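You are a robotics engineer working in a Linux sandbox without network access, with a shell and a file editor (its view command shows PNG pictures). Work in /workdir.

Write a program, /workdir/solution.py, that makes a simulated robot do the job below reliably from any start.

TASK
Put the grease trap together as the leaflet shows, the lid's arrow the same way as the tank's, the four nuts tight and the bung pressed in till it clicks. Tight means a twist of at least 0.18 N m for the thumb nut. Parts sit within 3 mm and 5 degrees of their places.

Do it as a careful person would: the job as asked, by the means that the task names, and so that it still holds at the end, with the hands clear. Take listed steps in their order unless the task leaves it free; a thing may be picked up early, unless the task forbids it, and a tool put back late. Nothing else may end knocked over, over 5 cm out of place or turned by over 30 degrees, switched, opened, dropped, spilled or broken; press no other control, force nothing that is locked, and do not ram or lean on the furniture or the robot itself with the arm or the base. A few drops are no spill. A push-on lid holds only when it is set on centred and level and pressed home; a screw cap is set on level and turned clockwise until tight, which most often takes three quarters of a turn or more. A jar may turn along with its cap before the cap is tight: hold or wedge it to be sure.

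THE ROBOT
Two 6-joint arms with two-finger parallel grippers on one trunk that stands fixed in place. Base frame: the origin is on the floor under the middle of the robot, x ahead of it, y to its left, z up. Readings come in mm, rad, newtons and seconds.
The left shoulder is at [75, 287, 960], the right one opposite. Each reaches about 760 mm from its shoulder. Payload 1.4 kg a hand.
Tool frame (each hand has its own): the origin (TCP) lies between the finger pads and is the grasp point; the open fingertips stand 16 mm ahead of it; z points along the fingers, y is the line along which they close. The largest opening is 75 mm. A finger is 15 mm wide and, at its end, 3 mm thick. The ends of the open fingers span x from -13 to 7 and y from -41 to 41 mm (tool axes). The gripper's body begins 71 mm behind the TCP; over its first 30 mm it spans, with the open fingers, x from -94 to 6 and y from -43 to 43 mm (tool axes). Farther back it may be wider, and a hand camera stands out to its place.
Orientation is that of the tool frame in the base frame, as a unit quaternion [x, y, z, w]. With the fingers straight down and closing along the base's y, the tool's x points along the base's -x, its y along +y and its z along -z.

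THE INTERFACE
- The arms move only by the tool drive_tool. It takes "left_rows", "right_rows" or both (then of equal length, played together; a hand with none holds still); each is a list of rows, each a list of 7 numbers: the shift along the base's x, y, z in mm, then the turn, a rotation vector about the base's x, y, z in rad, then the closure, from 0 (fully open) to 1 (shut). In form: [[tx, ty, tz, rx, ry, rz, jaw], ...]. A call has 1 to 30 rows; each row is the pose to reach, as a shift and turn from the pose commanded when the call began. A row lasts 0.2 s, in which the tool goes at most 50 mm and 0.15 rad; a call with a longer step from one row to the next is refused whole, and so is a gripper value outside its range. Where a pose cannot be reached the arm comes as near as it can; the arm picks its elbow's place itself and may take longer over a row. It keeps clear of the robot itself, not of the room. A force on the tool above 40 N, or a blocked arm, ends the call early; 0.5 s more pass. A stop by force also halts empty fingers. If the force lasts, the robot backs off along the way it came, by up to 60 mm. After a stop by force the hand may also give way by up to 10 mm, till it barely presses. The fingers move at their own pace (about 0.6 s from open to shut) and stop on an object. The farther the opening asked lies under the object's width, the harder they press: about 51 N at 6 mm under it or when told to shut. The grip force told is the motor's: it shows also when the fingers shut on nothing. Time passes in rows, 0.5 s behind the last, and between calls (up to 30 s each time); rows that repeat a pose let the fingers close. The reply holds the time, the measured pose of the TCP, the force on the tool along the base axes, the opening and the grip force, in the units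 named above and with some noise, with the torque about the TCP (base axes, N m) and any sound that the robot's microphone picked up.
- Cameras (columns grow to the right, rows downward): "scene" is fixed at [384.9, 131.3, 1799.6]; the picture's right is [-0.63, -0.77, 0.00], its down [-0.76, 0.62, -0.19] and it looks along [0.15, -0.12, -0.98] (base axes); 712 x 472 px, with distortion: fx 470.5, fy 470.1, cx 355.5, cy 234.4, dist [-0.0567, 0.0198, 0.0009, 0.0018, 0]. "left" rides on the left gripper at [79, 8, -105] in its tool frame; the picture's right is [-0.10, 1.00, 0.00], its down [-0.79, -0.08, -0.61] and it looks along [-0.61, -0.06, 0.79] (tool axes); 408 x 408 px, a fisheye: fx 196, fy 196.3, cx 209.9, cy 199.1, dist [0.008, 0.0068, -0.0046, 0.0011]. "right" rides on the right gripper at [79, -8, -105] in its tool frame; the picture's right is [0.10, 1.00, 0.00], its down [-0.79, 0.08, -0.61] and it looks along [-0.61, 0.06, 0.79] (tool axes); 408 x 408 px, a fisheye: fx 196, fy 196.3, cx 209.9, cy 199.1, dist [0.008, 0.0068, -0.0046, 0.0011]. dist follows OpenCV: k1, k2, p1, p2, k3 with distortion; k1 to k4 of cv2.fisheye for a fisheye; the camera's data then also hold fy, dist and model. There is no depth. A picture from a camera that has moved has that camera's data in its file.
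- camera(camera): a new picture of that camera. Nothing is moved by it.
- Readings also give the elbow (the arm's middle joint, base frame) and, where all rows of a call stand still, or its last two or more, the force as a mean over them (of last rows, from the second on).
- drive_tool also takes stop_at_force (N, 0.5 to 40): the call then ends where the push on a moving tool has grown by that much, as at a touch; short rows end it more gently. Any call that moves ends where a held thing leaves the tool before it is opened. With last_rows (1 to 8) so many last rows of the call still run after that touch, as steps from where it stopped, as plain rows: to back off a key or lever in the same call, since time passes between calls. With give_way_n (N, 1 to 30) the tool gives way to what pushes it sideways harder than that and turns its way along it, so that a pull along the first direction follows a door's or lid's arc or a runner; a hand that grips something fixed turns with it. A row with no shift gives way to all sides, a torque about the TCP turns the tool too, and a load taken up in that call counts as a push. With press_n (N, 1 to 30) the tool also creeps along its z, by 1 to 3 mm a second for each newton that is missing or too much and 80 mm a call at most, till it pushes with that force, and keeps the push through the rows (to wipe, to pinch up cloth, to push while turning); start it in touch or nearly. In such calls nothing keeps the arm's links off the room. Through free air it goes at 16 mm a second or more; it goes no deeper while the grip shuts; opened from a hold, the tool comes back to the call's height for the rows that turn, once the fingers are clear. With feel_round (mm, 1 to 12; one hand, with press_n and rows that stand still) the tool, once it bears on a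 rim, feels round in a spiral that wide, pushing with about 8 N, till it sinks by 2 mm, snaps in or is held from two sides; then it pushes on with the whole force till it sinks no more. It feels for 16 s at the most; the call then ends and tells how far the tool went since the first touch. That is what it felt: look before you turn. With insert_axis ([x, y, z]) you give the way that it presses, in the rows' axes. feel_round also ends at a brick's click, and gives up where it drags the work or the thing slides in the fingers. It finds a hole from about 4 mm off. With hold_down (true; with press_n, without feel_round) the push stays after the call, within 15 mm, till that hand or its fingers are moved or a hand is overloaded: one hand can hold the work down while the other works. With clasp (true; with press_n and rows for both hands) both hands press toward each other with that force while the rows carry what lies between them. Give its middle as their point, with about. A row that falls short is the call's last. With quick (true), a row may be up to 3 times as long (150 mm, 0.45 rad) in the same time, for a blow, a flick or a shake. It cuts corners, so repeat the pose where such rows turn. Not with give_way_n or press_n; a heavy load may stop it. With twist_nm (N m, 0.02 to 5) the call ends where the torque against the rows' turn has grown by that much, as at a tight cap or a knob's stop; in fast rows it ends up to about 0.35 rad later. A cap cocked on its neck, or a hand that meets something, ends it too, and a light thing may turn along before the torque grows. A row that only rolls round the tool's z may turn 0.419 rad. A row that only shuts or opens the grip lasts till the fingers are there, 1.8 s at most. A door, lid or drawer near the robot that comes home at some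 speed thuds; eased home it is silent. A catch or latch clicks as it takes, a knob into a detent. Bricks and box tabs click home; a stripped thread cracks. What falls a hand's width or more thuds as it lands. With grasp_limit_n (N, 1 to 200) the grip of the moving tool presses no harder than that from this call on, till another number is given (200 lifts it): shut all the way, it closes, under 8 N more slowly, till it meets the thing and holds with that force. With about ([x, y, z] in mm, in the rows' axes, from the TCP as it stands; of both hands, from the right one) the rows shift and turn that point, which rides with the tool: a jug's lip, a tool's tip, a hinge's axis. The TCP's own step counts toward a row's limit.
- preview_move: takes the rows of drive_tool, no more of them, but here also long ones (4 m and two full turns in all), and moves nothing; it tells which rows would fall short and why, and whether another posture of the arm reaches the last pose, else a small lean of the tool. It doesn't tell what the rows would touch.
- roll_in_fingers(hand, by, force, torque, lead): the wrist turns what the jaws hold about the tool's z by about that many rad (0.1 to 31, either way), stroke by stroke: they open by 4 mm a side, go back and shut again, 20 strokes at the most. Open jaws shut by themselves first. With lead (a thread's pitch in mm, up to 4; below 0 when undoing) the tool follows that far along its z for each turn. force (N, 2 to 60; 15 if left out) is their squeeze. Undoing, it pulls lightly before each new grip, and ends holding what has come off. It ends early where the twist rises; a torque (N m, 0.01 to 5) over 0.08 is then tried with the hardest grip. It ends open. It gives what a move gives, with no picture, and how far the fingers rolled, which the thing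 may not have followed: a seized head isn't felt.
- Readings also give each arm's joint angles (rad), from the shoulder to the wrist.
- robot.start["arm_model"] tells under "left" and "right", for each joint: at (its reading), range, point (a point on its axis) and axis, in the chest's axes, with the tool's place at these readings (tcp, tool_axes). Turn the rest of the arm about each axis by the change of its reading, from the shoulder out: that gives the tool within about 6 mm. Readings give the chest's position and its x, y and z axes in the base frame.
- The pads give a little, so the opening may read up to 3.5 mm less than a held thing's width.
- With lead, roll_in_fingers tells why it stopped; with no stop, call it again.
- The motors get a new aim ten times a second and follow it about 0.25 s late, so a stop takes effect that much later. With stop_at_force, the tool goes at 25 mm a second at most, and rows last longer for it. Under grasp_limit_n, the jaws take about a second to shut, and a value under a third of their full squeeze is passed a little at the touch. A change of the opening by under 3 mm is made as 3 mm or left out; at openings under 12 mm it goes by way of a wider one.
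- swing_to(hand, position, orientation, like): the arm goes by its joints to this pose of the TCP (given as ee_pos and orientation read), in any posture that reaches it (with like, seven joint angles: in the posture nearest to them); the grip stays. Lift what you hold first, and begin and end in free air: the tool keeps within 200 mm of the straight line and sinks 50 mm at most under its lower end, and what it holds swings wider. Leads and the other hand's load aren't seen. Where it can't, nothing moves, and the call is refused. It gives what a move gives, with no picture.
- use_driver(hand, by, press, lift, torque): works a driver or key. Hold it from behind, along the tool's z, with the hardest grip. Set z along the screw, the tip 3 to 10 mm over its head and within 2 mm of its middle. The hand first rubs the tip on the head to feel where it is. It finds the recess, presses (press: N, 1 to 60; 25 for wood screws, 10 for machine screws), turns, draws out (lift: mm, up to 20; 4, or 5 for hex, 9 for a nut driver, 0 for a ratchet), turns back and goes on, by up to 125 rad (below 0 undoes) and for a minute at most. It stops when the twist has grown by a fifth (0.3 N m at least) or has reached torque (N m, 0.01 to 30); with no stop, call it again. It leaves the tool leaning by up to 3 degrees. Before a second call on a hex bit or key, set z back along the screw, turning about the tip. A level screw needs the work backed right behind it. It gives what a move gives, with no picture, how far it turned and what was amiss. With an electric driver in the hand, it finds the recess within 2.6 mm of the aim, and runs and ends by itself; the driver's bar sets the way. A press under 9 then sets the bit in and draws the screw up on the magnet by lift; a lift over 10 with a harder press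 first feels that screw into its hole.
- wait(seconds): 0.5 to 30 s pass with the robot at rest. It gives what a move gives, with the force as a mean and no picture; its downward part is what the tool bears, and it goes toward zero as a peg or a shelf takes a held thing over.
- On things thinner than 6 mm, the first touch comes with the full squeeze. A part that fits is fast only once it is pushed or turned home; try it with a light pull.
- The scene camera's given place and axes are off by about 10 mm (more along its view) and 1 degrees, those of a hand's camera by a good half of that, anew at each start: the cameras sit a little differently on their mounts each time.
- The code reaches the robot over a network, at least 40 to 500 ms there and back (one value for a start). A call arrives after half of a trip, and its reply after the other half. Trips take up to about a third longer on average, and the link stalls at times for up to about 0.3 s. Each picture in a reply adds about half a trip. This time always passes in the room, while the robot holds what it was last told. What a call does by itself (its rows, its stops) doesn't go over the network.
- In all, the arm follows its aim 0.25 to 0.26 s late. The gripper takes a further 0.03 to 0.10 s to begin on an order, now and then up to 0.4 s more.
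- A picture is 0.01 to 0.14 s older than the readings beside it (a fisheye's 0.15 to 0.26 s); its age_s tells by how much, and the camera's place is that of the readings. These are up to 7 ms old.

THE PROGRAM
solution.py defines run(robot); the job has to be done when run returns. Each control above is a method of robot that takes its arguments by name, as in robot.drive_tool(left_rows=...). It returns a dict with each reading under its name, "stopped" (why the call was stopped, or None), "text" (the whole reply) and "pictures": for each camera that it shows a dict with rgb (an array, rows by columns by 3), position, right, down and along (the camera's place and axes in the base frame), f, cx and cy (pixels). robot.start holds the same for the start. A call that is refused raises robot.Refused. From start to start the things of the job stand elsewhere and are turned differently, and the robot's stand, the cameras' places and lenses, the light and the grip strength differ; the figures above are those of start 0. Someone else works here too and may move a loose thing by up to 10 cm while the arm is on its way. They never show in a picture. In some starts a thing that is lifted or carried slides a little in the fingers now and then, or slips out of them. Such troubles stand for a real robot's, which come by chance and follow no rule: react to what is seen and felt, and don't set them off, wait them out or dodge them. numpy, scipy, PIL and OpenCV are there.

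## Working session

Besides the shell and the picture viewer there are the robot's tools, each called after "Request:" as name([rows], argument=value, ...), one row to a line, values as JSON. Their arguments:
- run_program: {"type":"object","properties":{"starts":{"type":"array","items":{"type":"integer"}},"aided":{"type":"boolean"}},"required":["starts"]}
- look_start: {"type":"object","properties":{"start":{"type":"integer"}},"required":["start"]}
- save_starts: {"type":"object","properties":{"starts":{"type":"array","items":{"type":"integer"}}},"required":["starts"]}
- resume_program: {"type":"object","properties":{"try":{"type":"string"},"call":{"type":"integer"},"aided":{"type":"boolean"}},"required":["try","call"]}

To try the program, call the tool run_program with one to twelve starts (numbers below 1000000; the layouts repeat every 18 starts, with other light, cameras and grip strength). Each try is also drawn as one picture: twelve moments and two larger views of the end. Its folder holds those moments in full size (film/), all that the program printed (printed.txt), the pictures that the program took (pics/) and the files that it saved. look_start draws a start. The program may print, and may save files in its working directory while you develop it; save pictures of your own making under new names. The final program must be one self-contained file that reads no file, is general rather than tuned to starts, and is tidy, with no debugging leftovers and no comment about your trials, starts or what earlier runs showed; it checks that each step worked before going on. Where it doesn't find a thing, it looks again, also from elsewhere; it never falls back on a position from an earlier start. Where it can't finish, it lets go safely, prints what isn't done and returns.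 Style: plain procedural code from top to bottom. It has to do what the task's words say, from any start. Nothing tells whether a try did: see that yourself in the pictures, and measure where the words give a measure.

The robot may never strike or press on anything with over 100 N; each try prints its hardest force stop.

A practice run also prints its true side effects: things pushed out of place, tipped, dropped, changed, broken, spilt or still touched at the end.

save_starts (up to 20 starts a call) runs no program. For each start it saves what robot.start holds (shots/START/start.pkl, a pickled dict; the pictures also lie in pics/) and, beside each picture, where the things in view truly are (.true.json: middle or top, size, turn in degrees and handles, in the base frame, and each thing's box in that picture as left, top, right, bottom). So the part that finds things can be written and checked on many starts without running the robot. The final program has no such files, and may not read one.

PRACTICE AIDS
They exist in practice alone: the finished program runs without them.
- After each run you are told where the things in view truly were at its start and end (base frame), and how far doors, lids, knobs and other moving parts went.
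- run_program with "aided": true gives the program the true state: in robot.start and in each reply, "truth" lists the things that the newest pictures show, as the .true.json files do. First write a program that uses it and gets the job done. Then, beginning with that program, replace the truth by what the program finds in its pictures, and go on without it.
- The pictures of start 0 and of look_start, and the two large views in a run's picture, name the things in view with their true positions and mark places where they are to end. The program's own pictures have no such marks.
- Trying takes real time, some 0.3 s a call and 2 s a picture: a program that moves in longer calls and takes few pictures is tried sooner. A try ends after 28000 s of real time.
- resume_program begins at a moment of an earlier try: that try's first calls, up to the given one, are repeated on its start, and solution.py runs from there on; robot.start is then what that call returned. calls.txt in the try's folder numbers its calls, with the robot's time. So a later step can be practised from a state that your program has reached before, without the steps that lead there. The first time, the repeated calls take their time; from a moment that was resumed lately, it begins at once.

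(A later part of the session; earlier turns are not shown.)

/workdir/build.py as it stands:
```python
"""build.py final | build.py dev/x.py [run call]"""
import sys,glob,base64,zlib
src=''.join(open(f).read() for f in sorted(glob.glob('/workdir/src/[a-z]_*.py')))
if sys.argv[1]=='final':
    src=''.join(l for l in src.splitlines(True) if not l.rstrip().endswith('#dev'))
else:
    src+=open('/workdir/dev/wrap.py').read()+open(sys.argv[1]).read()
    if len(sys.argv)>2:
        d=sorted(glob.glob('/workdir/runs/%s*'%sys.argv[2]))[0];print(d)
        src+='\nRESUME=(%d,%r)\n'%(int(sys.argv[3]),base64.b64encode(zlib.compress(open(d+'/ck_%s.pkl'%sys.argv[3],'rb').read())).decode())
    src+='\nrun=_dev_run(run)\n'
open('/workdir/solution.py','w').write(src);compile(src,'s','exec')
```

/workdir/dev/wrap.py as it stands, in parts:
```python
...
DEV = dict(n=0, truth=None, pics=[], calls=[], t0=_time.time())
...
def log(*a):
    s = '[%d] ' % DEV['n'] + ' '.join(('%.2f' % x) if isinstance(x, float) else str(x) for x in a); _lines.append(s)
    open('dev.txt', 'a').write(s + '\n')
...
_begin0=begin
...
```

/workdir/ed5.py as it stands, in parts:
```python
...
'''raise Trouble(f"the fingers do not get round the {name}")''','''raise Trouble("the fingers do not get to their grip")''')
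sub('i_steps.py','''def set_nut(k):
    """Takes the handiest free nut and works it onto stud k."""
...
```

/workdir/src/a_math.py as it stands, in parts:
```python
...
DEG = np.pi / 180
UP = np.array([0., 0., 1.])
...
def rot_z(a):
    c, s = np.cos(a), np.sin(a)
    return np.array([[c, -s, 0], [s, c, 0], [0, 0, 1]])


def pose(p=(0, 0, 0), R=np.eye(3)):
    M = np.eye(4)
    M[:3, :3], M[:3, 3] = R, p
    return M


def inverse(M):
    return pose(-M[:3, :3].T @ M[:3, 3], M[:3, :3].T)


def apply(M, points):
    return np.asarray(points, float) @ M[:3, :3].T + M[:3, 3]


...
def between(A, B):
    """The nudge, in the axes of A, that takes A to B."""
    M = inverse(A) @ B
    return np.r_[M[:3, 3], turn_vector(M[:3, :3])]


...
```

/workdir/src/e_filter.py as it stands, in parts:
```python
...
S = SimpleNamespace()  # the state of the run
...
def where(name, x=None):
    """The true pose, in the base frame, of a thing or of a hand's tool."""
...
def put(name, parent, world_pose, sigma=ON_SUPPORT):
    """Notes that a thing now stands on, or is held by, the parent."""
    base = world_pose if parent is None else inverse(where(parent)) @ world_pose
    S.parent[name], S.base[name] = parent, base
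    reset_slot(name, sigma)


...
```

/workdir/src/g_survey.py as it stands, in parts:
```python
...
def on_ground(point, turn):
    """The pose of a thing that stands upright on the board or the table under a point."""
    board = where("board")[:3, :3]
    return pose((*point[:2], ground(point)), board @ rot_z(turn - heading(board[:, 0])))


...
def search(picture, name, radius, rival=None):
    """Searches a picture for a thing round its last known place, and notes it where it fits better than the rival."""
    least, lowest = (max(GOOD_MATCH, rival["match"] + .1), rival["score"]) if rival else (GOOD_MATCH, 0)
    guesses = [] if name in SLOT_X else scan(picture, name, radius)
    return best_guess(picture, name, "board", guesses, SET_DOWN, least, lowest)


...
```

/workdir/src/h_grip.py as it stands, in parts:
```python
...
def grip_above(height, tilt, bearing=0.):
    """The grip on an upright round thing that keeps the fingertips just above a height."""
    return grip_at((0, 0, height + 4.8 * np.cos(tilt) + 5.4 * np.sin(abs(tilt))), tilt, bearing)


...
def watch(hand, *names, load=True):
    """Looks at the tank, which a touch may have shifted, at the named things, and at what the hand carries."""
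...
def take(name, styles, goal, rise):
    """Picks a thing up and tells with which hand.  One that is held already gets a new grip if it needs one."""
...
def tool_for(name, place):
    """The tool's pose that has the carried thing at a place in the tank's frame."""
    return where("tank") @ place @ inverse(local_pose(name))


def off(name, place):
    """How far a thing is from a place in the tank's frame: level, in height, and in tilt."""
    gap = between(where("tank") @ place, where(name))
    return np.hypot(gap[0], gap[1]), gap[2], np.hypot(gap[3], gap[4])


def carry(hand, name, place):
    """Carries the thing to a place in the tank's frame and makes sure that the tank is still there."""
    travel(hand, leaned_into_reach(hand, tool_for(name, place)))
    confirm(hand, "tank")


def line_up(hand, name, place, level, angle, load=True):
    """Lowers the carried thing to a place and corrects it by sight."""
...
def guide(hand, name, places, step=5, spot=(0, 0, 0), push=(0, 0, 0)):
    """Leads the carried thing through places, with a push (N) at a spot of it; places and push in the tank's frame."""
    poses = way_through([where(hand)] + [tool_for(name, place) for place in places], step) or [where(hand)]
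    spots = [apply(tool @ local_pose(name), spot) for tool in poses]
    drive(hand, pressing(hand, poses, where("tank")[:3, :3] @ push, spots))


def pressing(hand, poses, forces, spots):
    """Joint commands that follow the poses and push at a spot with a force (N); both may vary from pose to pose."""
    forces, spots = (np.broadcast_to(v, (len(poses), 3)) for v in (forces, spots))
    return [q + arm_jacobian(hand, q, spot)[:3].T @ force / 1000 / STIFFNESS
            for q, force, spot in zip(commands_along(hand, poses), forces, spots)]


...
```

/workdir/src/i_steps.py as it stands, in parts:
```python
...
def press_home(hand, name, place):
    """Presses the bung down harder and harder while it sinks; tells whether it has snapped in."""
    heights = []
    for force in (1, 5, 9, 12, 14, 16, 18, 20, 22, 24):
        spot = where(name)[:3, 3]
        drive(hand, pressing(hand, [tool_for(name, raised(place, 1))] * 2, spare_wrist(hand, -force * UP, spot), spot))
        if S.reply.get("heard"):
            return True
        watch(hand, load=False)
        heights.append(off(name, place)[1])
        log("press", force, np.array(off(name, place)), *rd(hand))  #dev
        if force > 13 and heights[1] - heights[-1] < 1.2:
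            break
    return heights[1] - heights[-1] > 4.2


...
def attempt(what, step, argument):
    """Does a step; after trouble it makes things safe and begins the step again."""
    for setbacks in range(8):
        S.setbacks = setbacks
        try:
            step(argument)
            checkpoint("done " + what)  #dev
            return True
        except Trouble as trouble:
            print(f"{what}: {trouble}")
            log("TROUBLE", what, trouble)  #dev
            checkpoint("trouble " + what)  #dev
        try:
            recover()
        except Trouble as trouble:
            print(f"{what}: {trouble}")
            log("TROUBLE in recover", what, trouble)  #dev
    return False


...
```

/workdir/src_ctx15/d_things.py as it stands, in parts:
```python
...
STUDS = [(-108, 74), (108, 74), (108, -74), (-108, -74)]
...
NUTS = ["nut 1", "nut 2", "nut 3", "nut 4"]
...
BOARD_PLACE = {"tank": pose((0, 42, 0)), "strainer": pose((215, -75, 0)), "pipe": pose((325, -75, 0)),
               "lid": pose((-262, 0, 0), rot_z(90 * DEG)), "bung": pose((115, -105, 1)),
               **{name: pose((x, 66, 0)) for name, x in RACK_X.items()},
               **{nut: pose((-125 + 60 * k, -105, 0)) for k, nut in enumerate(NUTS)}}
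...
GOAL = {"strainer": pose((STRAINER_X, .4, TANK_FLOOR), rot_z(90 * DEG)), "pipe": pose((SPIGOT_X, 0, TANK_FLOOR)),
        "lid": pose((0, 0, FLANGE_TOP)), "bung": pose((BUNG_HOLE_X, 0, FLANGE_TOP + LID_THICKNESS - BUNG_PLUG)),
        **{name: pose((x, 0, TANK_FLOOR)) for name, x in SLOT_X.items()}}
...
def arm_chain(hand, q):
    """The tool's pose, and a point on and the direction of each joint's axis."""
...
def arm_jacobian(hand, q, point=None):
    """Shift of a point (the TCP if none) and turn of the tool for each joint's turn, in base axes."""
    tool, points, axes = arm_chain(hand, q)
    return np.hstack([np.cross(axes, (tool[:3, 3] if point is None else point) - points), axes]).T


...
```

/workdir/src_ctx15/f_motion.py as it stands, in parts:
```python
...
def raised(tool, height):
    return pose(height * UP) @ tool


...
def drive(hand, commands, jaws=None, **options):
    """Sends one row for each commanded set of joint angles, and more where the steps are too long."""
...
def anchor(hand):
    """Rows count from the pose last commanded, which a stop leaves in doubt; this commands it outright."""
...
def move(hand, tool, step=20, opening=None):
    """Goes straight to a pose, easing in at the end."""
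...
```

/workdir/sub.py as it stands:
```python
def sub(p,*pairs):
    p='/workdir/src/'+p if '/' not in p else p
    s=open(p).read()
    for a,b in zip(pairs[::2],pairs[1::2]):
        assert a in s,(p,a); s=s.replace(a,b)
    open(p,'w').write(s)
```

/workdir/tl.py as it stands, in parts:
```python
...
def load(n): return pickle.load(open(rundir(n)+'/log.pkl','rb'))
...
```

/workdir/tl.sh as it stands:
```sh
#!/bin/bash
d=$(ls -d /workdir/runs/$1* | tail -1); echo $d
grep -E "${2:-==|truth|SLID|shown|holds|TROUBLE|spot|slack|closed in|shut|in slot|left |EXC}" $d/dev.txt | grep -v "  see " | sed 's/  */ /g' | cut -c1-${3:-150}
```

```bash
cd /workdir && for d in runs/05[89]* runs/060* runs/074* runs/078* runs/080*; do if grep -q "== done bung" $d/dev.txt; then echo $(grep -c "heard: snap" $d/dev.txt); fi; done | sort | uniq -c; grep -h "heard" runs/07[48]*/dev.txt runs/080*/dev.txt | cut -d' ' -f2- | sort | uniq -c; cat s57.py | head -30; python3 s57.py 080 | cut -c1-170 | head -60
```

```text
     67 1
      1 !! heard: pop
     34 !! heard: snap
import sys,glob,re
for d in sorted(sum((glob.glob('/workdir/runs/%s*'%a) for a in sys.argv[1:]),[])):
    L=[re.sub(' +',' ',l) for l in open(d+'/dev.txt')];cur=None;out=[]
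    for l in L:
        m=re.search(r'truth (nut \d) \[(.*?)\] yaw (\S+)',l)
        if m: nm,z,yaw=m.group(1),float(m.group(2).split()[2]),float(m.group(3))
        if '] stroke' in l: cur=dict(rows=[],y=None,tot=0,cmd=0,pend=None,tilt=l.split()[2]);out.append(cur)
        t=re.search(r'turned (\S+) (\w+) (\S+) (\S+) (\S+)',l)
        if t and cur is not None: cur['new']=(float(t.group(1)),t.group(2),float(t.group(3)),float(t.group(4)))
        if m and cur is not None and cur.get('new'):
            # truth here is from the picture before this stroke
            if cur['y'] is not None:
                want=(cur['pend'][0]-cur['cmd'])*360;dy=(cur['y']-yaw-want+180+40)%360-180-40+want
                cur['tot']+=dy;cur['cmd']=cur['pend'][0];cur['rows'].append((cur['tot'],dy,want,*cur['pend'][1:]))
            cur['y']=yaw;cur['pend']=cur.pop('new');cur['nm']=nm
    for c in out:
        if c['rows']: print(d[14:],c['nm'],'tilt',c['tilt'][:2],*['%d(%d/%d):%.2f'%(r[0],r[1],r[2],r[4]) for r in c['rows'][-5:]],'last %.2f'%c['pend'][2])
080_start219 nut 4 tilt 10 1966(141/136):0.02 2041(74/75):-0.01 2117(76/75):0.01 2185(68/75):0.21 2192(7/28):0.33 last 0.34
080_start219 nut 3 tilt 40 2003(74/75):0.03 2079(76/75):0.00 2153(74/75):0.08 2207(54/75):0.51 2207(0/35):0.22 last 0.27
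080_start219 nut 1 tilt 10 1963(141/136):-0.02 2103(140/140):-0.02 2177(74/75):0.20 2195(18/39):0.13 2204(8/35):0.35 last 0.30
080_start219 nut 2 tilt 10 1991(75/75):0.03 2066(74/75):0.03 2141(75/72):-0.02 2208(67/75):0.65 2208(0/32):0.24 last 0.30
080_start230 nut 4 tilt 10 2098(140/140):0.01 2185(87/140):0.08 2187(2/140):0.10 2214(27/75):0.34 2214(0/35):0.51 last 0.45
080_start230 nut 3 tilt 40 1989(105/104):0.04 2094(105/104):0.00 2168(74/75):0.11 2204(36/75):0.47 2205(1/28):0.32 last 0.49
080_start230 nut 2 tilt 10 1821(140/140):0.04 1961(140/136):0.02 2100(139/140):0.00 2174(74/75):0.16 2192(18/32):0.41 last 0.46
080_start230 nut 1 tilt 10 1958(139/136):0.00 2033(74/75):0.03 2108(75/75):0.04 2181(73/75):0.22 2195(14/28):0.44 last 0.24
080_start231 nut 4 tilt 10 1958(141/136):0.01 2097(139/140):0.00 2172(75/75):0.14 2208(36/75):0.34 2208(0/32):0.27 last 0.15
080_start231 nut 3 tilt 35 1956(139/136):0.01 2095(139/140):0.02 2170(75/75):0.13 2204(34/75):0.37 2204(0/28):0.36 last 0.21
080_start231 nut 1 tilt 10 1973(75/75):-0.00 2048(74/75):0.02 2122(74/75):-0.01 2186(64/75):0.34 2194(8/25):0.40 last 0.52
080_start231 nut 2 tilt 10 1968(75/75):0.01 2043(74/75):-0.01 2117(74/75):-0.00 2190(73/75):0.30 2205(15/28):0.36 last 0.16
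080_start232 nut 4 tilt 10 1971(75/75):0.02 2046(74/75):0.01 2121(75/75):-0.01 2193(72/75):0.39 2209(16/39):0.28 last 0.37
080_start232 nut 3 tilt 40 1963(74/75):0.10 2038(74/75):0.08 2113(75/75):-0.00 2187(74/72):0.25 2207(19/35):0.52 last 0.57
080_start232 nut 2 tilt 10 1956(139/136):-0.04 2031(74/75):-0.00 2106(75/75):0.01 2180(74/75):0.20 2201(21/39):0.48 last 0.29
080_start232 nut 1 tilt 10 2049(73/75):0.04 2124(75/75):-0.06 2198(74/75):0.14 2231(33/72):0.49 2231(0/28):0.21 last 0.54
080_start233 nut 3 tilt 10 1963(140/136):-0.02 2037(73/75):0.01 2113(76/75):0.02 2185(72/75):0.27 2202(16/35):0.56 last 0.36
080_start233 nut 4 tilt 40 1959(140/136):-0.00 2097(138/140):-0.02 2172(75/75):0.10 2205(33/75):0.42 2205(0/28):0.27 last 0.33
080_start233 nut 2 tilt 10 1960(140/136):-0.02 2034(74/75):-0.01 2110(76/75):-0.01 2178(68/75):0.18 2199(20/43):0.48 last 0.34
080_start233 nut 1 tilt 10 1960(74/75):-0.00 2035(74/75):0.01 2109(74/75):-0.01 2182(73/75):0.24 2204(21/43):0.35 last 0.52
080_start234 nut 4 tilt 40 2010(68/71):-0.02 2079(69/68):0.01 2149(70/72):0.09 2201(52/68):0.30 2203(2/32):0.47 last 0.43
080_start234 nut 3 tilt 40 1992(78/82):0.03 2071(79/79):0.02 2145(74/75):0.01 2207(62/72):0.24 2207(0/39):0.39 last 0.37
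080_start234 nut 2 tilt 10 1960(76/75):0.04 2034(74/75):0.04 2108(74/75):0.05 2176(67/75):0.19 2191(14/36):0.35 last 0.38
080_start234 nut 1 tilt 20 2035(74/75):0.04 2110(75/75):0.04 2177(67/75):0.15 2187(10/25):0.20 2202(14/35):0.15 last 0.22
080_start235 nut 4 tilt 10 1897(75/72):0.02 1973(75/75):-0.01 2048(75/75):0.01 2123(75/75):-0.01 2189(66/75):0.29 last 0.47
080_start235 nut 4 tilt 10 10(10/75):0.35 9(0/39):0.15 9(0/43):0.19 last 0.24
080_start235 nut 3 tilt 40 1966(74/75):-0.01 2040(73/75):-0.01 2116(76/75):0.01 2181(65/72):0.18 2196(14/35):0.48 last 0.38
080_start235 nut 2 tilt 10 1961(140/136):0.00 2036(75/75):-0.01 2111(75/75):0.01 2184(73/75):0.27 2204(19/43):0.44 last 0.50
080_start235 nut 1 tilt 10 1978(75/75):0.02 2053(74/75):0.04 2128(75/75):-0.02 2198(70/75):0.46 2205(7/25):0.45 last 0.48
080_start236 nut 4 tilt 10 1960(139/136):-0.03 2100(140/140):-0.02 2175(75/75):0.14 2206(31/75):0.48 2206(0/28):0.17 last 0.42
080_start236 nut 3 tilt 40 1947(114/115):0.02 2063(116/115):-0.01 2139(76/75):-0.00 2202(63/75):0.55 2202(0/25):0.24 last 0.33
080_start236 nut 2 tilt 10 1959(141/136):-0.00 2034(74/75):0.02 2109(75/75):0.01 2176(67/75):0.17 2185(8/25):0.19 last 0.31
080_start236 nut 1 tilt 10 2057(74/75):0.01 2132(75/75):-0.01 2202(70/75):0.54 2203(1/39):0.31 2203(0/32):0.14 last 0.21
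080_start237 nut 4 tilt 10 1964(141/136):0.00 2039(74/75):0.01 2114(75/75):-0.02 2187(73/75):0.30 2204(17/32):0.36 last 0.42
080_start237 nut 3 tilt 40 1926(120/118):-0.02 2046(119/122):-0.05 2166(120/118):0.09 2210(44/75):0.35 2210(0/28):0.30 last 0.41
080_start237 nut 2 tilt 10 1823(140/140):-0.02 1962(139/136):-0.02 2102(140/140):-0.04 2176(74/75):0.16 2197(20/35):0.43 last 0.40
080_start237 nut 1 tilt 10 1977(75/75):0.02 2052(74/75):-0.02 2127(75/75):-0.02 2198(71/75):0.50 2214(15/36):0.32 last 0.29
080_start238 nut 4 tilt 10 1974(73/75):0.01 2050(75/75):-0.03 2124(74/75):-0.01 2191(67/75):0.32 2210(19/39):0.18 last 0.28
080_start238 nut 1 tilt 30 2028(72/75):0.17 2065(37/39):0.04 2107(41/39):0.12 2149(41/43):-0.02 2187(37/43):0.28 last 0.23
080_start238 nut 3 tilt 10 1964(74/75):0.04 2039(74/75):0.03 2112(73/75):0.01 2183(71/75):0.30 2207(23/43):0.20 last 0.63
080_start238 nut 2 tilt 10 1966(75/75):0.03 2041(74/75):0.02 2115(74/75):-0.00 2188(73/75):0.29 2204(16/39):0.24 last 0.43
080_start239 nut 4 tilt 40 1967(91/90):-0.02 2042(75/75):-0.01 2117(75/75):-0.02 2190(73/75):0.21 2208(18/32):0.52 last 0.33
080_start239 nut 1 tilt 40 1970(90/90):0.07 2060(90/90):0.05 2135(75/75):0.05 2195(60/75):0.35 2210(15/32):0.63 last 0.42
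080_start239 nut 2 tilt 10 1958(75/75):0.03 2032(74/75):0.05 2108(76/75):0.02 2180(71/75):0.26 2200(20/28):0.53 last 0.40
080_start239 nut 3 tilt 15 1993(75/75):0.03 2068(75/75):0.01 2144(76/72):-0.01 2202(58/75):0.55 2203(1/32):0.35 last 0.35
080_start240 nut 1 tilt 40 1968(110/111):0.02 2041(73/75):0.01 2116(75/75):0.02 2187(71/75):0.28 2202(15/39):0.35 last 0.49
080_start240 nut 4 tilt 40 2010(76/75):-0.01 2084(74/72):-0.01 2160(76/75):0.05 2205(45/75):0.21 2208(3/32):0.30 last 0.44
080_start240 nut 3 tilt 10 1976(76/75):-0.00 2050(74/75):-0.01 2126(76/75):-0.01 2185(59/75):0.29 2201(15/39):0.38 last 0.27
080_start240 nut 2 tilt 25 2189(60/75):0.14 2206(17/75):0.43 2206(0/32):0.11 2207(0/43):0.55 2207(0/32):0.13 last 0.53
```

```bash
cd /workdir && head -c 900 s58.py; echo; grep -l "heard: pop" runs/07[48]*/dev.txt runs/080*/dev.txt | xargs grep -B3 -A3 "heard: pop" | cut -c1-160; cat > s74.py <<'E'
import sys,glob,re,pickle,numpy as np
res=[]
for d in sorted(sum((glob.glob('/workdir/runs/%s*'%a) for a in sys.argv[1:]),[])):
    L=[re.sub(' +',' ',l) for l in open(d+'/dev.txt')];cur=None;out={}
    for l in L:
        m=re.search(r'^\[(\d+)\] truth (nut \d) \[(.*?)\] yaw (\S+)',l)
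        if m: nm,xyz,yaw=m.group(2),np.array(m.group(3).split(),float),float(m.group(4))
        if '] stroke' in l: fresh=True;cur=dict(new=None)
        t=re.search(r'^\[(\d+)\] turned (\S+) (\w+) (\S+) (\S+) (\S+)',l)
        if t and cur is not None: cur['new']=(float(t.group(2)),float(t.group(4)),int(t.group(1)))
        if m and cur is not None and cur.get('new'):
            c=out.setdefault(nm,dict(y=None,tot=0,cmd=0,tq=[],ang=[]))
            if c['y'] is not None:
                want=(c['pend'][0]-c['cmd'])*360
                if want>=0 and not fresh or fresh: c['tot']+=(c['y']-yaw-want+220)%360-220+want if not fresh else (c['y']-yaw+60)%360-60
                c['cmd']=0 if fresh else c['pend'][0];c['ang'].append(c['tot'])
            fresh=False;c['y']=yaw;c['pend']=cur['new'];cur['new']=None;c['xyz']=xyz;c['tq'].append(c['pend'][1])
    if not out: continue
    P=pickle.load(open(d+'/log.pkl','rb'))['pics']
    for nm,c in out.items():
        for p in P:
            if p['n']<=c['pend'][2]+1 or not p['truth']: continue
            k=[x for x in p['truth'] if 'tank' in x['name']]
            if not k: continue
            k=k[0];a=np.radians(k['yaw']);w=np.array(k['centre'][:2])+np.array([[np.cos(a),-np.sin(a)],[np.sin(a),np.cos(a)]])@c['xyz'][:2]
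            n=[x for x in p['truth'] if 'nut' in x['name'] and np.hypot(*(np.array(x['centre'][:2])-w))<6 and x['centre'][2]>870]
            if n:
                res.append((c['tot']+(c['y']-(n[0]['yaw']-k['yaw'])+90)%360-90,d[14:],nm,np.round(c['ang'][-4:]).astype(int).tolist(),c['tq'][-5:]));break
res.sort();print(len(res),np.percentile([r[0] for r in res],[0,2,5,25,50,75,100]))
for r in res[:12]: print(*r)
pickle.dump(res,open('v/nuts.pkl','wb'))
E
python3 s74.py 058 059 060 074 078 080
```

```text
import sys,glob,re,numpy as np
np.set_printoptions(precision=1,suppress=True,linewidth=200)
R=[]
for d in sorted(sum((glob.glob('/workdir/runs/%s*'%a) for a in sys.argv[1:]),[])):
    L=[re.sub(' +',' ',l) for l in open(d+'/dev.txt')];T=[];st='rim'
    for l in L:
        m=re.search(r'truth strainer \[(.*?)\] yaw (\S+) tilt (\S+) \| belief \[(.*?)\] yaw (\S+) tilt (\S+)',l)
        if m: T.append((np.array(m.group(1).split(),float),np.array(m.group(4).split(),float),float(m.group(6))))
        if 'done strainer' in l: st='handle'
        if 'done centring' in l: break
        if '] measured ' in l and len(T)>2:
            (a,b,t),(c,e,_)=T[-3],T[-1];o=np.array([-73,0,18])
            print(d[14:],st,'held true',a-o,'bel',b-o,t,'| left true',(c-o)[:2],'bel',e-o);R.append((st=='rim',*(a-o)[:2],*(b-o)[:2],*(c-o)[:2],*(e-o)[:2]))
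R=np.array(R)
for k in (1,0):
    r=R[R[:,0]==k][:,1:];print
[1159] !! stopped in row 2 (right hand): the arm was blocked; the commanded pose is now the measured one
[1159] TROUBLE bung the right arm was stopped: stopped in row 2 (right hand): the arm was blocked; the commanded pose is now the measured one
[1159] == trouble bung t=1859 real=1631
[1160] !! heard: pop
[1160]   holds 0.60 [ 0.1  0.3 20.1] 8.32 8.31
[1163]   see right board True 872 0.81 [ 2.6  0.4 -0.4 -0.1 -0.2 -0.2]
[1163]   see right board True 44 0.90 [-0.2 -0.1  0.2  0.   0.   0.1]
274 [2194.   2198.   2199.65 2204.   2207.   2211.   2243.  ]
2194.0 059_start173 nut 1 [2100, 2130, 2160, 2188] [0.07, 0.08, 0.11, 0.38, 0.23]
2196.0 058_start155 nut 2 [2033, 2109, 2182, 2194] [0.01, 0.01, 0.29, 0.48, 0.37]
2196.0 060_start191 nut 3 [2030, 2105, 2179, 2194] [-0.01, 0.0, 0.22, 0.42, 0.39]
2197.0 059_start173 nut 2 [2048, 2122, 2187, 2197] [0.04, 0.0, 0.28, 0.5, 0.37]
2197.0 074_start205 nut 2 [2043, 2119, 2186, 2196] [0.02, -0.0, 0.32, 0.48, 0.41]
2198.0 059_start159 nut 2 [2058, 2133, 2190, 2197] [0.0, 0.01, 0.21, 0.46, 0.41]
2198.0 059_start173 nut 3 [2031, 2105, 2179, 2194] [0.1, 0.07, 0.32, 0.45, 0.35]
2198.0 080_start238 nut 1 [2065, 2107, 2149, 2187] [0.04, 0.12, -0.02, 0.28, 0.23]
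2199.0 058_start145 nut 3 [2043, 2118, 2187, 2198] [-0.0, 0.0, 0.29, 0.46, 0.36]
2199.0 058_start151 nut 1 [2066, 2141, 2196, 2199] [0.01, 0.05, 0.44, 0.25, 0.27]
2199.0 058_start151 nut 4 [2027, 2103, 2177, 2199] [0.03, 0.01, 0.16, 0.5, 0.38]
2199.0 074_start197 nut 2 [1964, 2104, 2177, 2190] [-0.01, 0.0, 0.2, 0.34, 0.16]
```

```bash
cd /workdir && cat > dev/bung3.py <<'E'
DEV['troubles']=3
def fit_bung(name):
    goal = GOAL[name]
    styles = [(grip_above(13, tilt * DEG), .15 * tilt) for tilt in range(0, 41, 5)]
    hand = take(name, styles, goal, 30)
    carry(hand, name, raised(goal, 32))
    for limit in (1.5,1.1,1.9):
        place = goal @ pose((-2,-26,0))
        line_up(hand, name, raised(place, 10), .5, .02)
        guide(hand, name, [raised(place, 5)], 1.5)
        try:
            for force in (5,12,16,18,20,22,24,26,28,30):
                spot = where(name)[:3, 3];push=-force*UP
                lever = arm_jacobian(hand, S.q[hand], spot)[:3, 3] / 1000
                level, excess = lever * (1, 1, 0), lever @ push - np.clip(lever @ push, -limit, limit)
                push=push - excess * level / (level @ level)
                cmd=pressing(hand, [tool_for(name, raised(place, 5))] * 2, push, spot)
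                gap=between(S.read[hand],arm_chain(hand,cmd[-1])[0])
                log('CMD',limit,force,push,'pos %.0f ang %.3f'%(np.linalg.norm(gap[:3]),np.linalg.norm(gap[3:])),(cmd[-1]-S.q[hand])*1e3,'before F',S.reply[hand+'_contact_force'],'off %.1f'%off(name,place)[0])
                drive(hand, cmd);watch(hand,load=False)
        except Trouble as e: log('CMD stop',str(e)[:90])
        move(hand, raised(where(hand), 14), 4)
        if S.adrift.get(hand): anchor(hand)
    raise SystemExit
E
python3 build.py dev/bung3.py 080_start240 960
```

```text
/workdir/runs/080_start240
```

Request:
resume_program(try="080_start240", call=960, aided=true)

```text
start 240: the program ran to its end; ended at 1766 s after 118 calls; force stops 0; side effects: gt bung is still touched; picture: runs/084_start240/film.png
truly, at the start (base frame, mm): grease trap tank middle [584.0, -67.0, 818.0], turned -95.0 degrees; perforated screen middle [583.0, -358.0, 797.0], turned -95.0 degrees; arched baffle middle [592.0, -258.0, 798.0], turned -95.0 degrees; low weir middle [588.0, -308.0, 788.0], turned -95.0 degrees; crumb strainer middle [449.0, -271.0, 798.0], turned -5.0 degrees; outlet pipe middle [440.0, -381.0, 792.0], turned -95.0 degrees; trap lid middle [564.0, 198.0, 768.0], turned -5.0 degrees; thumb nut middle [448.0, 70.0, 761.0], turned -95.0 degrees; thumb nut middle [443.0, 10.0, 761.0], turned -95.0 degrees; thumb nut middle [438.0, -50.0, 761.0], turned -95.0 degrees; thumb nut middle [433.0, -109.0, 761.0], turned -95.0 degrees; inspection bung middle [428.0, -169.0, 765.0], turned -95.0 degrees; white parts board middle [542.0, -63.0, 754.0], turned -95.0 degrees
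truly, at the end (base frame, mm): grease trap tank middle [577.0, -42.0, 818.0], turned -94.0 degrees; trap lid middle [578.0, -43.0, 881.0], turned -94.0 degrees; thumb nut middle [658.0, 61.0, 880.0], turned -160.0 degrees; thumb nut middle [511.0, 70.0, 880.0], turned -160.0 degrees; thumb nut middle [497.0, -145.0, 880.0], turned 163.0 degrees; thumb nut middle [644.0, -155.0, 880.0], turned -156.0 degrees; inspection bung middle [543.0, -120.0, 892.0], turned -78.0 degrees; white parts board middle [542.0, -63.0, 754.0], turned -95.0 degrees; grease trap leaflet middle [879.0, -91.0, 873.0], turned -105.0 degrees
EXC SystemExit()
```

```bash
cd /workdir && ./tl.sh 084_start240 "CMD|TROUBLE|Error" 170 | cut -d' ' -f3-
```

```text
/workdir/runs/084_start240
1.50 5 [ 0. 0. -5.] pos 42 ang 0.128 [ 1.8 47.7 20.7 57.4 4. 10.7] before F [3.1, 1.1, 1.4] off 0.8
1.50 12 [ 0. 0. -12.] pos 82 ang 0.266 [ -2.2 68.4 52.2 145.1 -3. -4.1] before F [-2.2, -0.9, 5.2] off 1.0
1.50 16 [ 1. 0.4 -16. ] pos 86 ang 0.276 [ -0.7 77.9 56.1 141.9 -5.1 -0.5] before F [1.4, 0.3, 9.6] off 1.6
1.50 18 [ 1.8 0.7 -18. ] pos 92 ang 0.288 [ 4. 92.2 53.5 142.9 -11.9 1.3] before F [3.4, 0.8, 12.5] off 0.3
1.50 20 [ 2.6 1. -20. ] pos 98 ang 0.304 [ -2.6 98.9 62.6 140.8 -7. -0.6] before F [-2.1, -1.0, 12.5] off 1.5
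1.50 22 [ 3.4 1.3 -22. ] pos 108 ang 0.326 [ 2.6 108.6 77.6 138.1 -11.1 2.5] before F [-2.1, -0.1, 14.8] off 1.5
1.50 24 [ 4.2 1.7 -24. ] pos 111 ang 0.333 [ 3.6 120.4 71.3 141.9 -13.6 4.2] before F [0.4, 0.0, 18.3] off 1.3
1.50 26 [ 5.1 2. -26. ] pos 119 ang 0.359 [ 2.4 131.8 74.9 153.2 -13.8 4.1] before F [-0.8, -0.4, 18.6] off 1.7
1.50 28 [ 5.9 2.3 -28. ] pos 127 ang 0.376 [ 5. 140.3 88.1 146.7 -14.3 4.5] before F [-2.7, -1.7, 19.7] off 2.2
1.50 30 [ 6.7 2.6 -30. ] pos 132 ang 0.394 [ 6.3 147.4 90. 155.5 -19.5 6.8] before F [-2.3, -1.2, 21.5] off 2.2
1.10 5 [ 0. 0. -5.] pos 36 ang 0.109 [ 9.8 44.5 10.6 53.6 2.7 16.8] before F [-1.0, -0.6, 2.4] off 2.1
1.10 12 [ 0.8 0.3 -12. ] pos 72 ang 0.217 [ 1.4 53.2 66.1 97.2 -11.7 -3.5] before F [-3.7, -2.2, 4.8] off 0.5
1.10 16 [ 2.5 1. -16. ] pos 81 ang 0.249 [ 5.9 97.1 36.5 114.5 -10.3 0.5] before F [3.6, 1.0, 11.8] off 0.5
1.10 18 [ 3.3 1.3 -18. ] pos 81 ang 0.251 [ 5.4 87.9 44. 117.3 -13.6 1.6] before F [-3.6, -2.1, 12.5] off 0.5
1.10 20 [ 4. 1.6 -20. ] pos 88 ang 0.261 [ 7.8 97.7 53.5 108.4 -17.2 3.2] before F [-1.8, -1.0, 12.2] off 0.3
1.10 22 [ 4.9 1.9 -22. ] pos 96 ang 0.283 [ 5.6 109. 57.2 116.2 -18.8 2.8] before F [-1.0, -0.6, 14.7] off 0.2
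1.10 24 [ 5.7 2.2 -24. ] pos 103 ang 0.299 [ 4.8 118.8 62.1 118.1 -20.8 2.7] before F [-0.4, -1.3, 16.3] off 0.8
1.10 26 [ 6.5 2.6 -26. ] pos 112 ang 0.321 [ 6.3 127.4 75.6 117.3 -24.1 4.2] before F [-0.9, -2.0, 17.7] off 1.2
1.10 28 [ 7.3 2.9 -28. ] pos 121 ang 0.344 [ 6.6 136.8 86.3 118.5 -28.5 8.2] before F [-3.0, -3.5, 19.6] off 1.4
1.10 30 [ 8.3 3.2 -30. ] pos 123 ang 0.349 [ 10.1 145.2 80.3 121.5 -28.8 8.5] before F [-1.8, -2.9, 21.9] off 2.4
1.90 5 [ 0. 0. -5.] pos 34 ang 0.108 [ 9.4 47.5 1.2 59.1 2.2 4.3] before F [-0.8, -0.5, 1.3] off 1.7
1.90 12 [ 0. 0. -12.] pos 79 ang 0.256 [ 0.5 87.6 32.1 136.2 -4.2 6.5] before F [-2.3, -1.8, 5.0] off 1.5
1.90 16 [ 0. 0. -16.] pos 94 ang 0.305 [ 0.9 78.4 63.8 161.8 -3.8 17.6] before F [-1.3, -1.2, 9.8] off 1.7
1.90 18 [ 0.3 0.1 -18. ] pos 99 ang 0.325 [ 3.7 90.9 60.1 174.7 -7.2 2.9] before F [1.1, 0.2, 13.6] off 1.6
1.90 20 [ 1.1 0.4 -20. ] pos 106 ang 0.342 [ 5.7 102.7 63.7 174.6 -12.3 4.7] before F [1.1, -0.1, 14.4] off 1.6
1.90 22 [ 1.8 0.7 -22. ] pos 112 ang 0.356 [ 4.5 112.7 70.4 172.5 -13.7 5.9] before F [-1.1, -1.2, 14.7] off 1.9
1.90 24 [ 2.6 1. -24. ] pos 118 ang 0.373 [ 2. 122.7 74.6 174.3 -14.9 3.2] before F [0.5, -0.8, 18.2] off 1.8
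1.90 26 [ 3.4 1.4 -26. ] pos 125 ang 0.388 [ 2.1 133.5 79.1 174.5 -16.2 3.7] before F [-0.1, -1.7, 18.4] off 1.8
1.90 28 [ 4.2 1.6 -28. ] pos 131 ang 0.403 [ 3. 140. 87.8 175.1 -17.5 4.6] before F [-1.0, -1.3, 20.7] off 1.6
1.90 30 [ 5. 2. -30.] pos 138 ang 0.420 [ 4.2 150.9 92.1 176.2 -21.4 6.3] before F [-0.7, -1.7, 22.5] off 1.2
```

```bash
cd /workdir && python3 - <<'E'
from sub import sub
sub('i_steps.py','''    for force in (1, 5, 9, 12, 14, 16, 18, 20, 22, 24):''','''    for force in (1, 5, 9, *range(12, 29, 2)):''',
'''    return heights[1] - heights[-1] > 4.2
''','''    return False
''','''tells whether it has snapped in."""''','''tells whether it has clicked."""''')
E
sed -n '/^def press_home/,/^def fit_bung/p' src/i_steps.py; cat > s75.py <<'E'
import glob,re,sys,numpy as np
for d in sorted(sum((glob.glob('/workdir/runs/%s*'%a) for a in sys.argv[1:]),[])):
    P=re.findall(r'\] press (\d+) \[(.*?)\]',open(d+'/dev.txt').read())
    if not P: continue
    i=max(k for k,p in enumerate(P) if p[0]=='1');h={int(p[0]):float(p[1].split()[1]) for p in P[i:]}
    if 14 in h: print('%.1f/%.1f'%(h[5]-h[14],h[1]-h[14]),end=' ')
print('\nrim:')
for d in sorted(sum((glob.glob('/workdir/runs/%s*'%a) for a in sys.argv[1:]),[])):
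    P=re.findall(r'\] press (\d+) \[(.*?)\]',open(d+'/dev.txt').read())
    I=[k for k,p in enumerate(P) if p[0]=='1']
    for a,b in zip(I,I[1:]):
        h={int(p[0]):float(p[1].split()[1]) for p in P[a:b]}
        if max(h)==14: print('%.1f/%.1f'%(h[5]-h[14],h[1]-h[14]),end=' ')
E
python3 s75.py 058 059 060 074 078 080 081 083
```

```text
def press_home(hand, name, place):
    """Presses the bung down harder and harder while it sinks; tells whether it has clicked."""
    heights = []
    for force in (1, 5, 9, *range(12, 29, 2)):
        spot = where(name)[:3, 3]
        drive(hand, pressing(hand, [tool_for(name, raised(place, 1))] * 2, spare_wrist(hand, -force * UP, spot), spot))
        if S.reply.get("heard"):
            return True
        watch(hand, load=False)
        heights.append(off(name, place)[1])
        log("press", force, np.array(off(name, place)), *rd(hand))  #dev
        if force > 13 and heights[1] - heights[-1] < 1.2:
            break
    return False


def fit_bung(name):
2.7/3.0 2.0/2.5 2.5/3.0 1.8/3.1 2.4/3.4 2.0/2.7 1.5/3.1 2.9/3.5 2.2/2.8 2.2/3.1 2.1/3.3 2.3/3.9 1.9/2.5 2.6/2.8 2.9/2.7 2.3/2.8 2.5/2.7 3.1/3.2 2.3/4.3 2.5/2.4 2.1/3.5 1.6/3.0 2.5/3.7 2.1/3.0 3.1/3.1 1.2/2.2 1.7/2.8 2.8/2.7 1.9/2.5 2.1/2.9 3.2/3.1 2.7/2.9 2.6/2.5 1.4/2.7 2.1/3.6 2.8/2.9 1.8/2.2 3.2/3.3 1.8/2.5 2.8/2.7 3.1/3.2 1.8/2.6 2.6/2.7 2.9/2.9 2.1/2.1 2.3/3.2 2.8/3.2 1.5/2.2 2.0/4.0 2.0/2.7 3.1/3.2 2.6/3.3 2.7/2.8 1.3/2.5 2.2/3.5 2.3/3.8 2.4/3.3 1.2/2.1 2.2/2.6 2.6/3.2 1.3/2.5 2.0/2.6 2.0/3.3 2.5/3.4 2.9/2.9 2.1/2.5 1.9/2.6 1.9/3.0 
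rim:
0.3/0.2 0.3/0.7 0.1/0.1 0.4/0.5 0.6/0.5 0.2/0.2 0.0/0.1 0.1/0.2 0.1/0.3 0.1/0.4 0.2/0.2 0.3/0.6 0.1/0.1 0.5/0.4 0.3/0.6 0.1/0.1 0.2/0.4 0.0/0.1 0.3/0.3 0.4/0.6 0.4/0.5 0.2/0.2 0.6/0.5 
```

```bash
cd /workdir && python3 - <<'E'
import pickle
L=pickle.load(open('/workdir/runs/083_start240/log.pkl','rb'))
print([repr(c['out'].get('heard')) for c in L['calls'] if c['out'].get('heard')], 'heard' in L['calls'][0]['out'])
from sub import sub
sub('i_steps.py','''        if S.reply.get("heard"):
''','''        if "snap" in S.reply.get("heard", ""):
''','heights[1] - heights[-1] < 1.2','heights[0] - heights[-1] < 1')
E
./tl.sh 080_start235 "." 150 | grep -v "  see " | grep -B6 -A6 "left the tool" | head -16 | cut -c1-190; grep -c "left the tool" runs/0{58,59,60,74,78,80}*/dev.txt | grep -v ":0"
```

```text
["'snap'"] False
[364] turned 5.89 True -0.01 0.06 -0.25 [1.3 0.2 0. ] open 26.20 grip 35.50 lag [ 3.2 15.2 7.1 -10.4 -10.5 -8.2]
[364] truth nut 4 [-108.8 73.1 119. ] yaw 127.00 tilt 0 | belief [-108.2 75.2 119.8] yaw 0.1 tilt 0.4
[369] turned 6.10 True 0.29 0.31 -0.42 [2.2 0.6 0. ] open 26.70 grip 36.40 lag [ 5.1 14.7 10.9 -9.8 -12.8 -42.3]
[369] truth nut 4 [-108.8 73.1 119. ] yaw 52.00 tilt 0 | belief [-108.2 75.3 119.6] yaw 0.0 tilt 0.5
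[374] turned 6.20 True 0.47 0.49 -0.73 [0.5 0.4 0.1] open 26.20 grip 35.10 lag [ 6.8 21.8 -5.9 -10.2 -12.5 -61.4]
[374] truth nut 4 [-108.8 73.1 119. ] yaw -14.00 tilt 0 | belief [-108.2 75.3 119.3] yaw 0.0 tilt 0.5
[378] !! stopped in row 10 (left hand): the held thing left the tool; the commanded pose is now the measured one
[378] TROUBLE far left nut the left arm was stopped: stopped in row 10 (left hand): the held thing left the tool; the commanded pose is now the measur
[378] == trouble far left nut t=608 real=567
[380] far 0 423.95
[380] stroke 10.00 70.00 -70.00
[386] turned 0.21 True 0.35 0.37 -0.96 [1.5 2.5 0. ] open 26.50 grip 35.70 lag [ 6.1 13.1 1.3 -2.4 -13.3 -49.9]
[386] truth nut 4 [-108.8 73.1 119. ] yaw -23.00 tilt 0 | belief [-108.2 75.3 119. ] yaw -0.0 tilt 0.5
[391] turned 0.32 True 0.15 0.20 -0.80 [1.2 1.1 0. ] open 26.50 grip 32.40 lag [ 7.5 18.6 -3.8 -14.6 -1. -28. ]
runs/059_start173/dev.txt:2
runs/060_start177/dev.txt:2
runs/060_start185/dev.txt:2
runs/060_start187/dev.txt:2
runs/078_start208/dev.txt:2
runs/080_start235/dev.txt:2
```

```bash
cd /workdir && cat > dev/n219.py <<'E'
DEV['troubles']=7
def run(robot):
    w=robot.wait(seconds=.5);pics={};T=[]
    for c in ('left','right','scene'):
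        o=robot.camera(camera=c);pics[c]=o['pictures'][c];T+=o['truth']
    robot.start={**w,'pictures':pics}
    _begin0(robot)
    put('board',None,pose((480,370,752),rot_z(-51*DEG))@inverse(BOARD_PLACE['tank']),(3,3,3,.002,.002,.01))
    for name,place in BOARD_PLACE.items(): put(name,'board',where('board')@place)
    S.table=740
    for name in GOAL:
        if name!='bung': put(name,'tank',where('tank')@GOAL[name],np.zeros(6))
    for k in (0,1,2): put(NUTS[k],'tank',where('tank')@pose((*STUDS[k],119.3)))
    t=[t for t in T if 'nut' in t['name'] and t['centre'][2]<800];log('nut',t[0]['centre'] if t else None)
    put('nut 4','board',on_ground(np.array(t[0]['centre'] if t else (466,232,761.)),0))
    log('in tank frame',apply(inverse(where('tank')),where('nut 4')[:3,3]))
    S.closed=True;S.working='left'
    move('left',raised(where('left'),40))
    for step in [("near left nut", fit_nut, 3), ("bung", fit_bung, "bung"),("clearing the hands", finish, 'left')]: attempt(*step)
E
python3 build.py dev/n219.py
```

```text
(no output)
```

Request:
resume_program(try="079_start219", call=650, aided=true)

```text
start 219: the program ran to its end; ended at 1295 s after 259 calls; force stops 0; side effects: gt nut is still touched; picture: runs/085_start219/film.png
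truly, at the start (base frame, mm): grease trap tank middle [480.0, 370.0, 818.0], turned -51.0 degrees; perforated screen middle [682.0, 161.0, 797.0], turned -51.0 degrees; arched baffle middle [619.0, 238.0, 798.0], turned -51.0 degrees; low weir middle [651.0, 200.0, 788.0], turned -51.0 degrees; crumb strainer middle [526.0, 129.0, 798.0], turned 39.0 degrees; outlet pipe middle [596.0, 44.0, 792.0], turned -51.0 degrees; trap lid middle [281.0, 545.0, 768.0], turned 39.0 degrees; thumb nut middle [287.0, 373.0, 761.0], turned -51.0 degrees; thumb nut middle [325.0, 327.0, 761.0], turned -51.0 degrees; thumb nut middle [363.0, 280.0, 761.0], turned -51.0 degrees; thumb nut middle [401.0, 234.0, 761.0], turned -51.0 degrees; inspection bung middle [439.0, 188.0, 765.0], turned -51.0 degrees; white parts board middle [447.0, 343.0, 754.0], turned -51.0 degrees; tart middle [200.0, 741.0, 754.0], turned -168.0 degrees; grease trap leaflet middle [600.0, 668.0, 873.0], turned -37.0 degrees; tart middle [260.0, 801.0, 754.0], turned -54.0 degrees
truly, at the end (base frame, mm): grease trap tank middle [480.0, 370.0, 818.0], turned -51.0 degrees; outlet pipe middle [533.0, 305.0, 810.0], turned -82.0 degrees; trap lid middle [480.0, 370.0, 881.0], turned -51.0 degrees; thumb nut middle [491.0, 239.0, 880.0], turned -123.0 degrees; thumb nut middle [605.0, 333.0, 880.0], turned -38.0 degrees; thumb nut middle [468.0, 500.0, 880.0], turned -20.0 degrees; thumb nut middle [358.0, 402.0, 896.0], turned -15.0 degrees; inspection bung middle [439.0, 187.0, 765.0], turned -50.0 degrees; white parts board middle [447.0, 343.0, 754.0], turned -51.0 degrees; grease trap leaflet middle [600.0, 668.0, 873.0], turned -37.0 degrees; tart middle [200.0, 741.0, 754.0], turned -168.0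 degrees; tart middle [260.0, 801.0, 754.0], turned -54.0 degrees
near left nut: the nut 4 stood too near the tank
near left nut: the nut 4 stood too near the tank
near left nut: the nut does not find its stud
near left nut: the nut does not find its stud
near left nut: the nut does not find its stud
near left nut: the nut does not find its stud
near left nut: the nut does not find its stud
EXC SystemExit()
```

```bash
cd /workdir; ./tl.sh 085_start219 "in tank|plan|rake|TROUBLE|Error|== |seat|!!" 190 | head -30
```

```text
/workdir/runs/085_start219
[4] in tank frame [105.8 -93.4 0. ]
[5] plan nut 4 -19.82 left lean 0.0 [0. 0. 8.8] 0.00 take reach/room 56 -4.10 short 0 leave reach/room [83, 64] 7.80
[9] plan nut 4 -21.12 left lean 0.0 [0. 0. 8.8] 0.00 take reach/room 54 -4.00 short 0 leave reach/room [79, 61] 7.80
[9] rake [106.5 -93.7 0. ] (14.0, 'right', (1, 60, 40, 40, 17, 29, np.float64(4.8))) (np.float64(13.8), 'right', (1, 60, 40, 35, 17, 18, np.float64(3.4)))
[28] TROUBLE near left nut the nut 4 stood too near the tank
[28] == trouble near left nut t=1036 real=574
[30] plan nut 4 -9.53 left lean 0.0 [ 0. 0. 11.1] 40.00 take reach/room 169 -0.90 short 0 leave reach/room [98, 107] 8.10
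[30] rake [ 87. -124.6 0. ] (22.0, 'left', (-1, 90, 10, 25, 22, 159, np.float64(3.5))) (22.0, 'left', (-1, 90, 25, 25, 22, 103, np.float64(3.8)))
[48] TROUBLE near left nut the nut 4 stood too near the tank
[48] == trouble near left nut t=1072 real=593
[50] plan nut 4 13.18 left lean 0.0 [0. 0. 8.8] 0.00 take reach/room 118 3.10 short 0 leave reach/room [79, 61] 7.80
[63] == round nut 4 t=1089 real=602
[67] == took nut 4 t=1094 real=605
[95] TROUBLE near left nut the nut does not find its stud
[95] == trouble near left nut t=1125 real=625
[122] TROUBLE near left nut the nut does not find its stud
[122] == trouble near left nut t=1149 real=642
[129] plan nut 4 11.48 left lean 0.0 [0. 0. 8.8] 0.00 take reach/room 134 2.80 short 0 leave reach/room [77, 59] 7.80
[148] == round nut 4 t=1179 real=659
[152] == took nut 4 t=1184 real=662
[178] TROUBLE near left nut the nut does not find its stud
[178] == trouble near left nut t=1211 real=681
[205] TROUBLE near left nut the nut does not find its stud
[205] == trouble near left nut t=1235 real=699
[212] plan nut 4 11.47 left lean 0.0 [0. 0. 8.8] 0.00 take reach/room 136 2.80 short 0 leave reach/room [76, 58] 7.80
[229] == round nut 4 t=1264 real=717
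[233] == took nut 4 t=1268 real=720
[259] TROUBLE near left nut the nut does not find its stud
[259] == trouble near left nut t=1295 real=738
```

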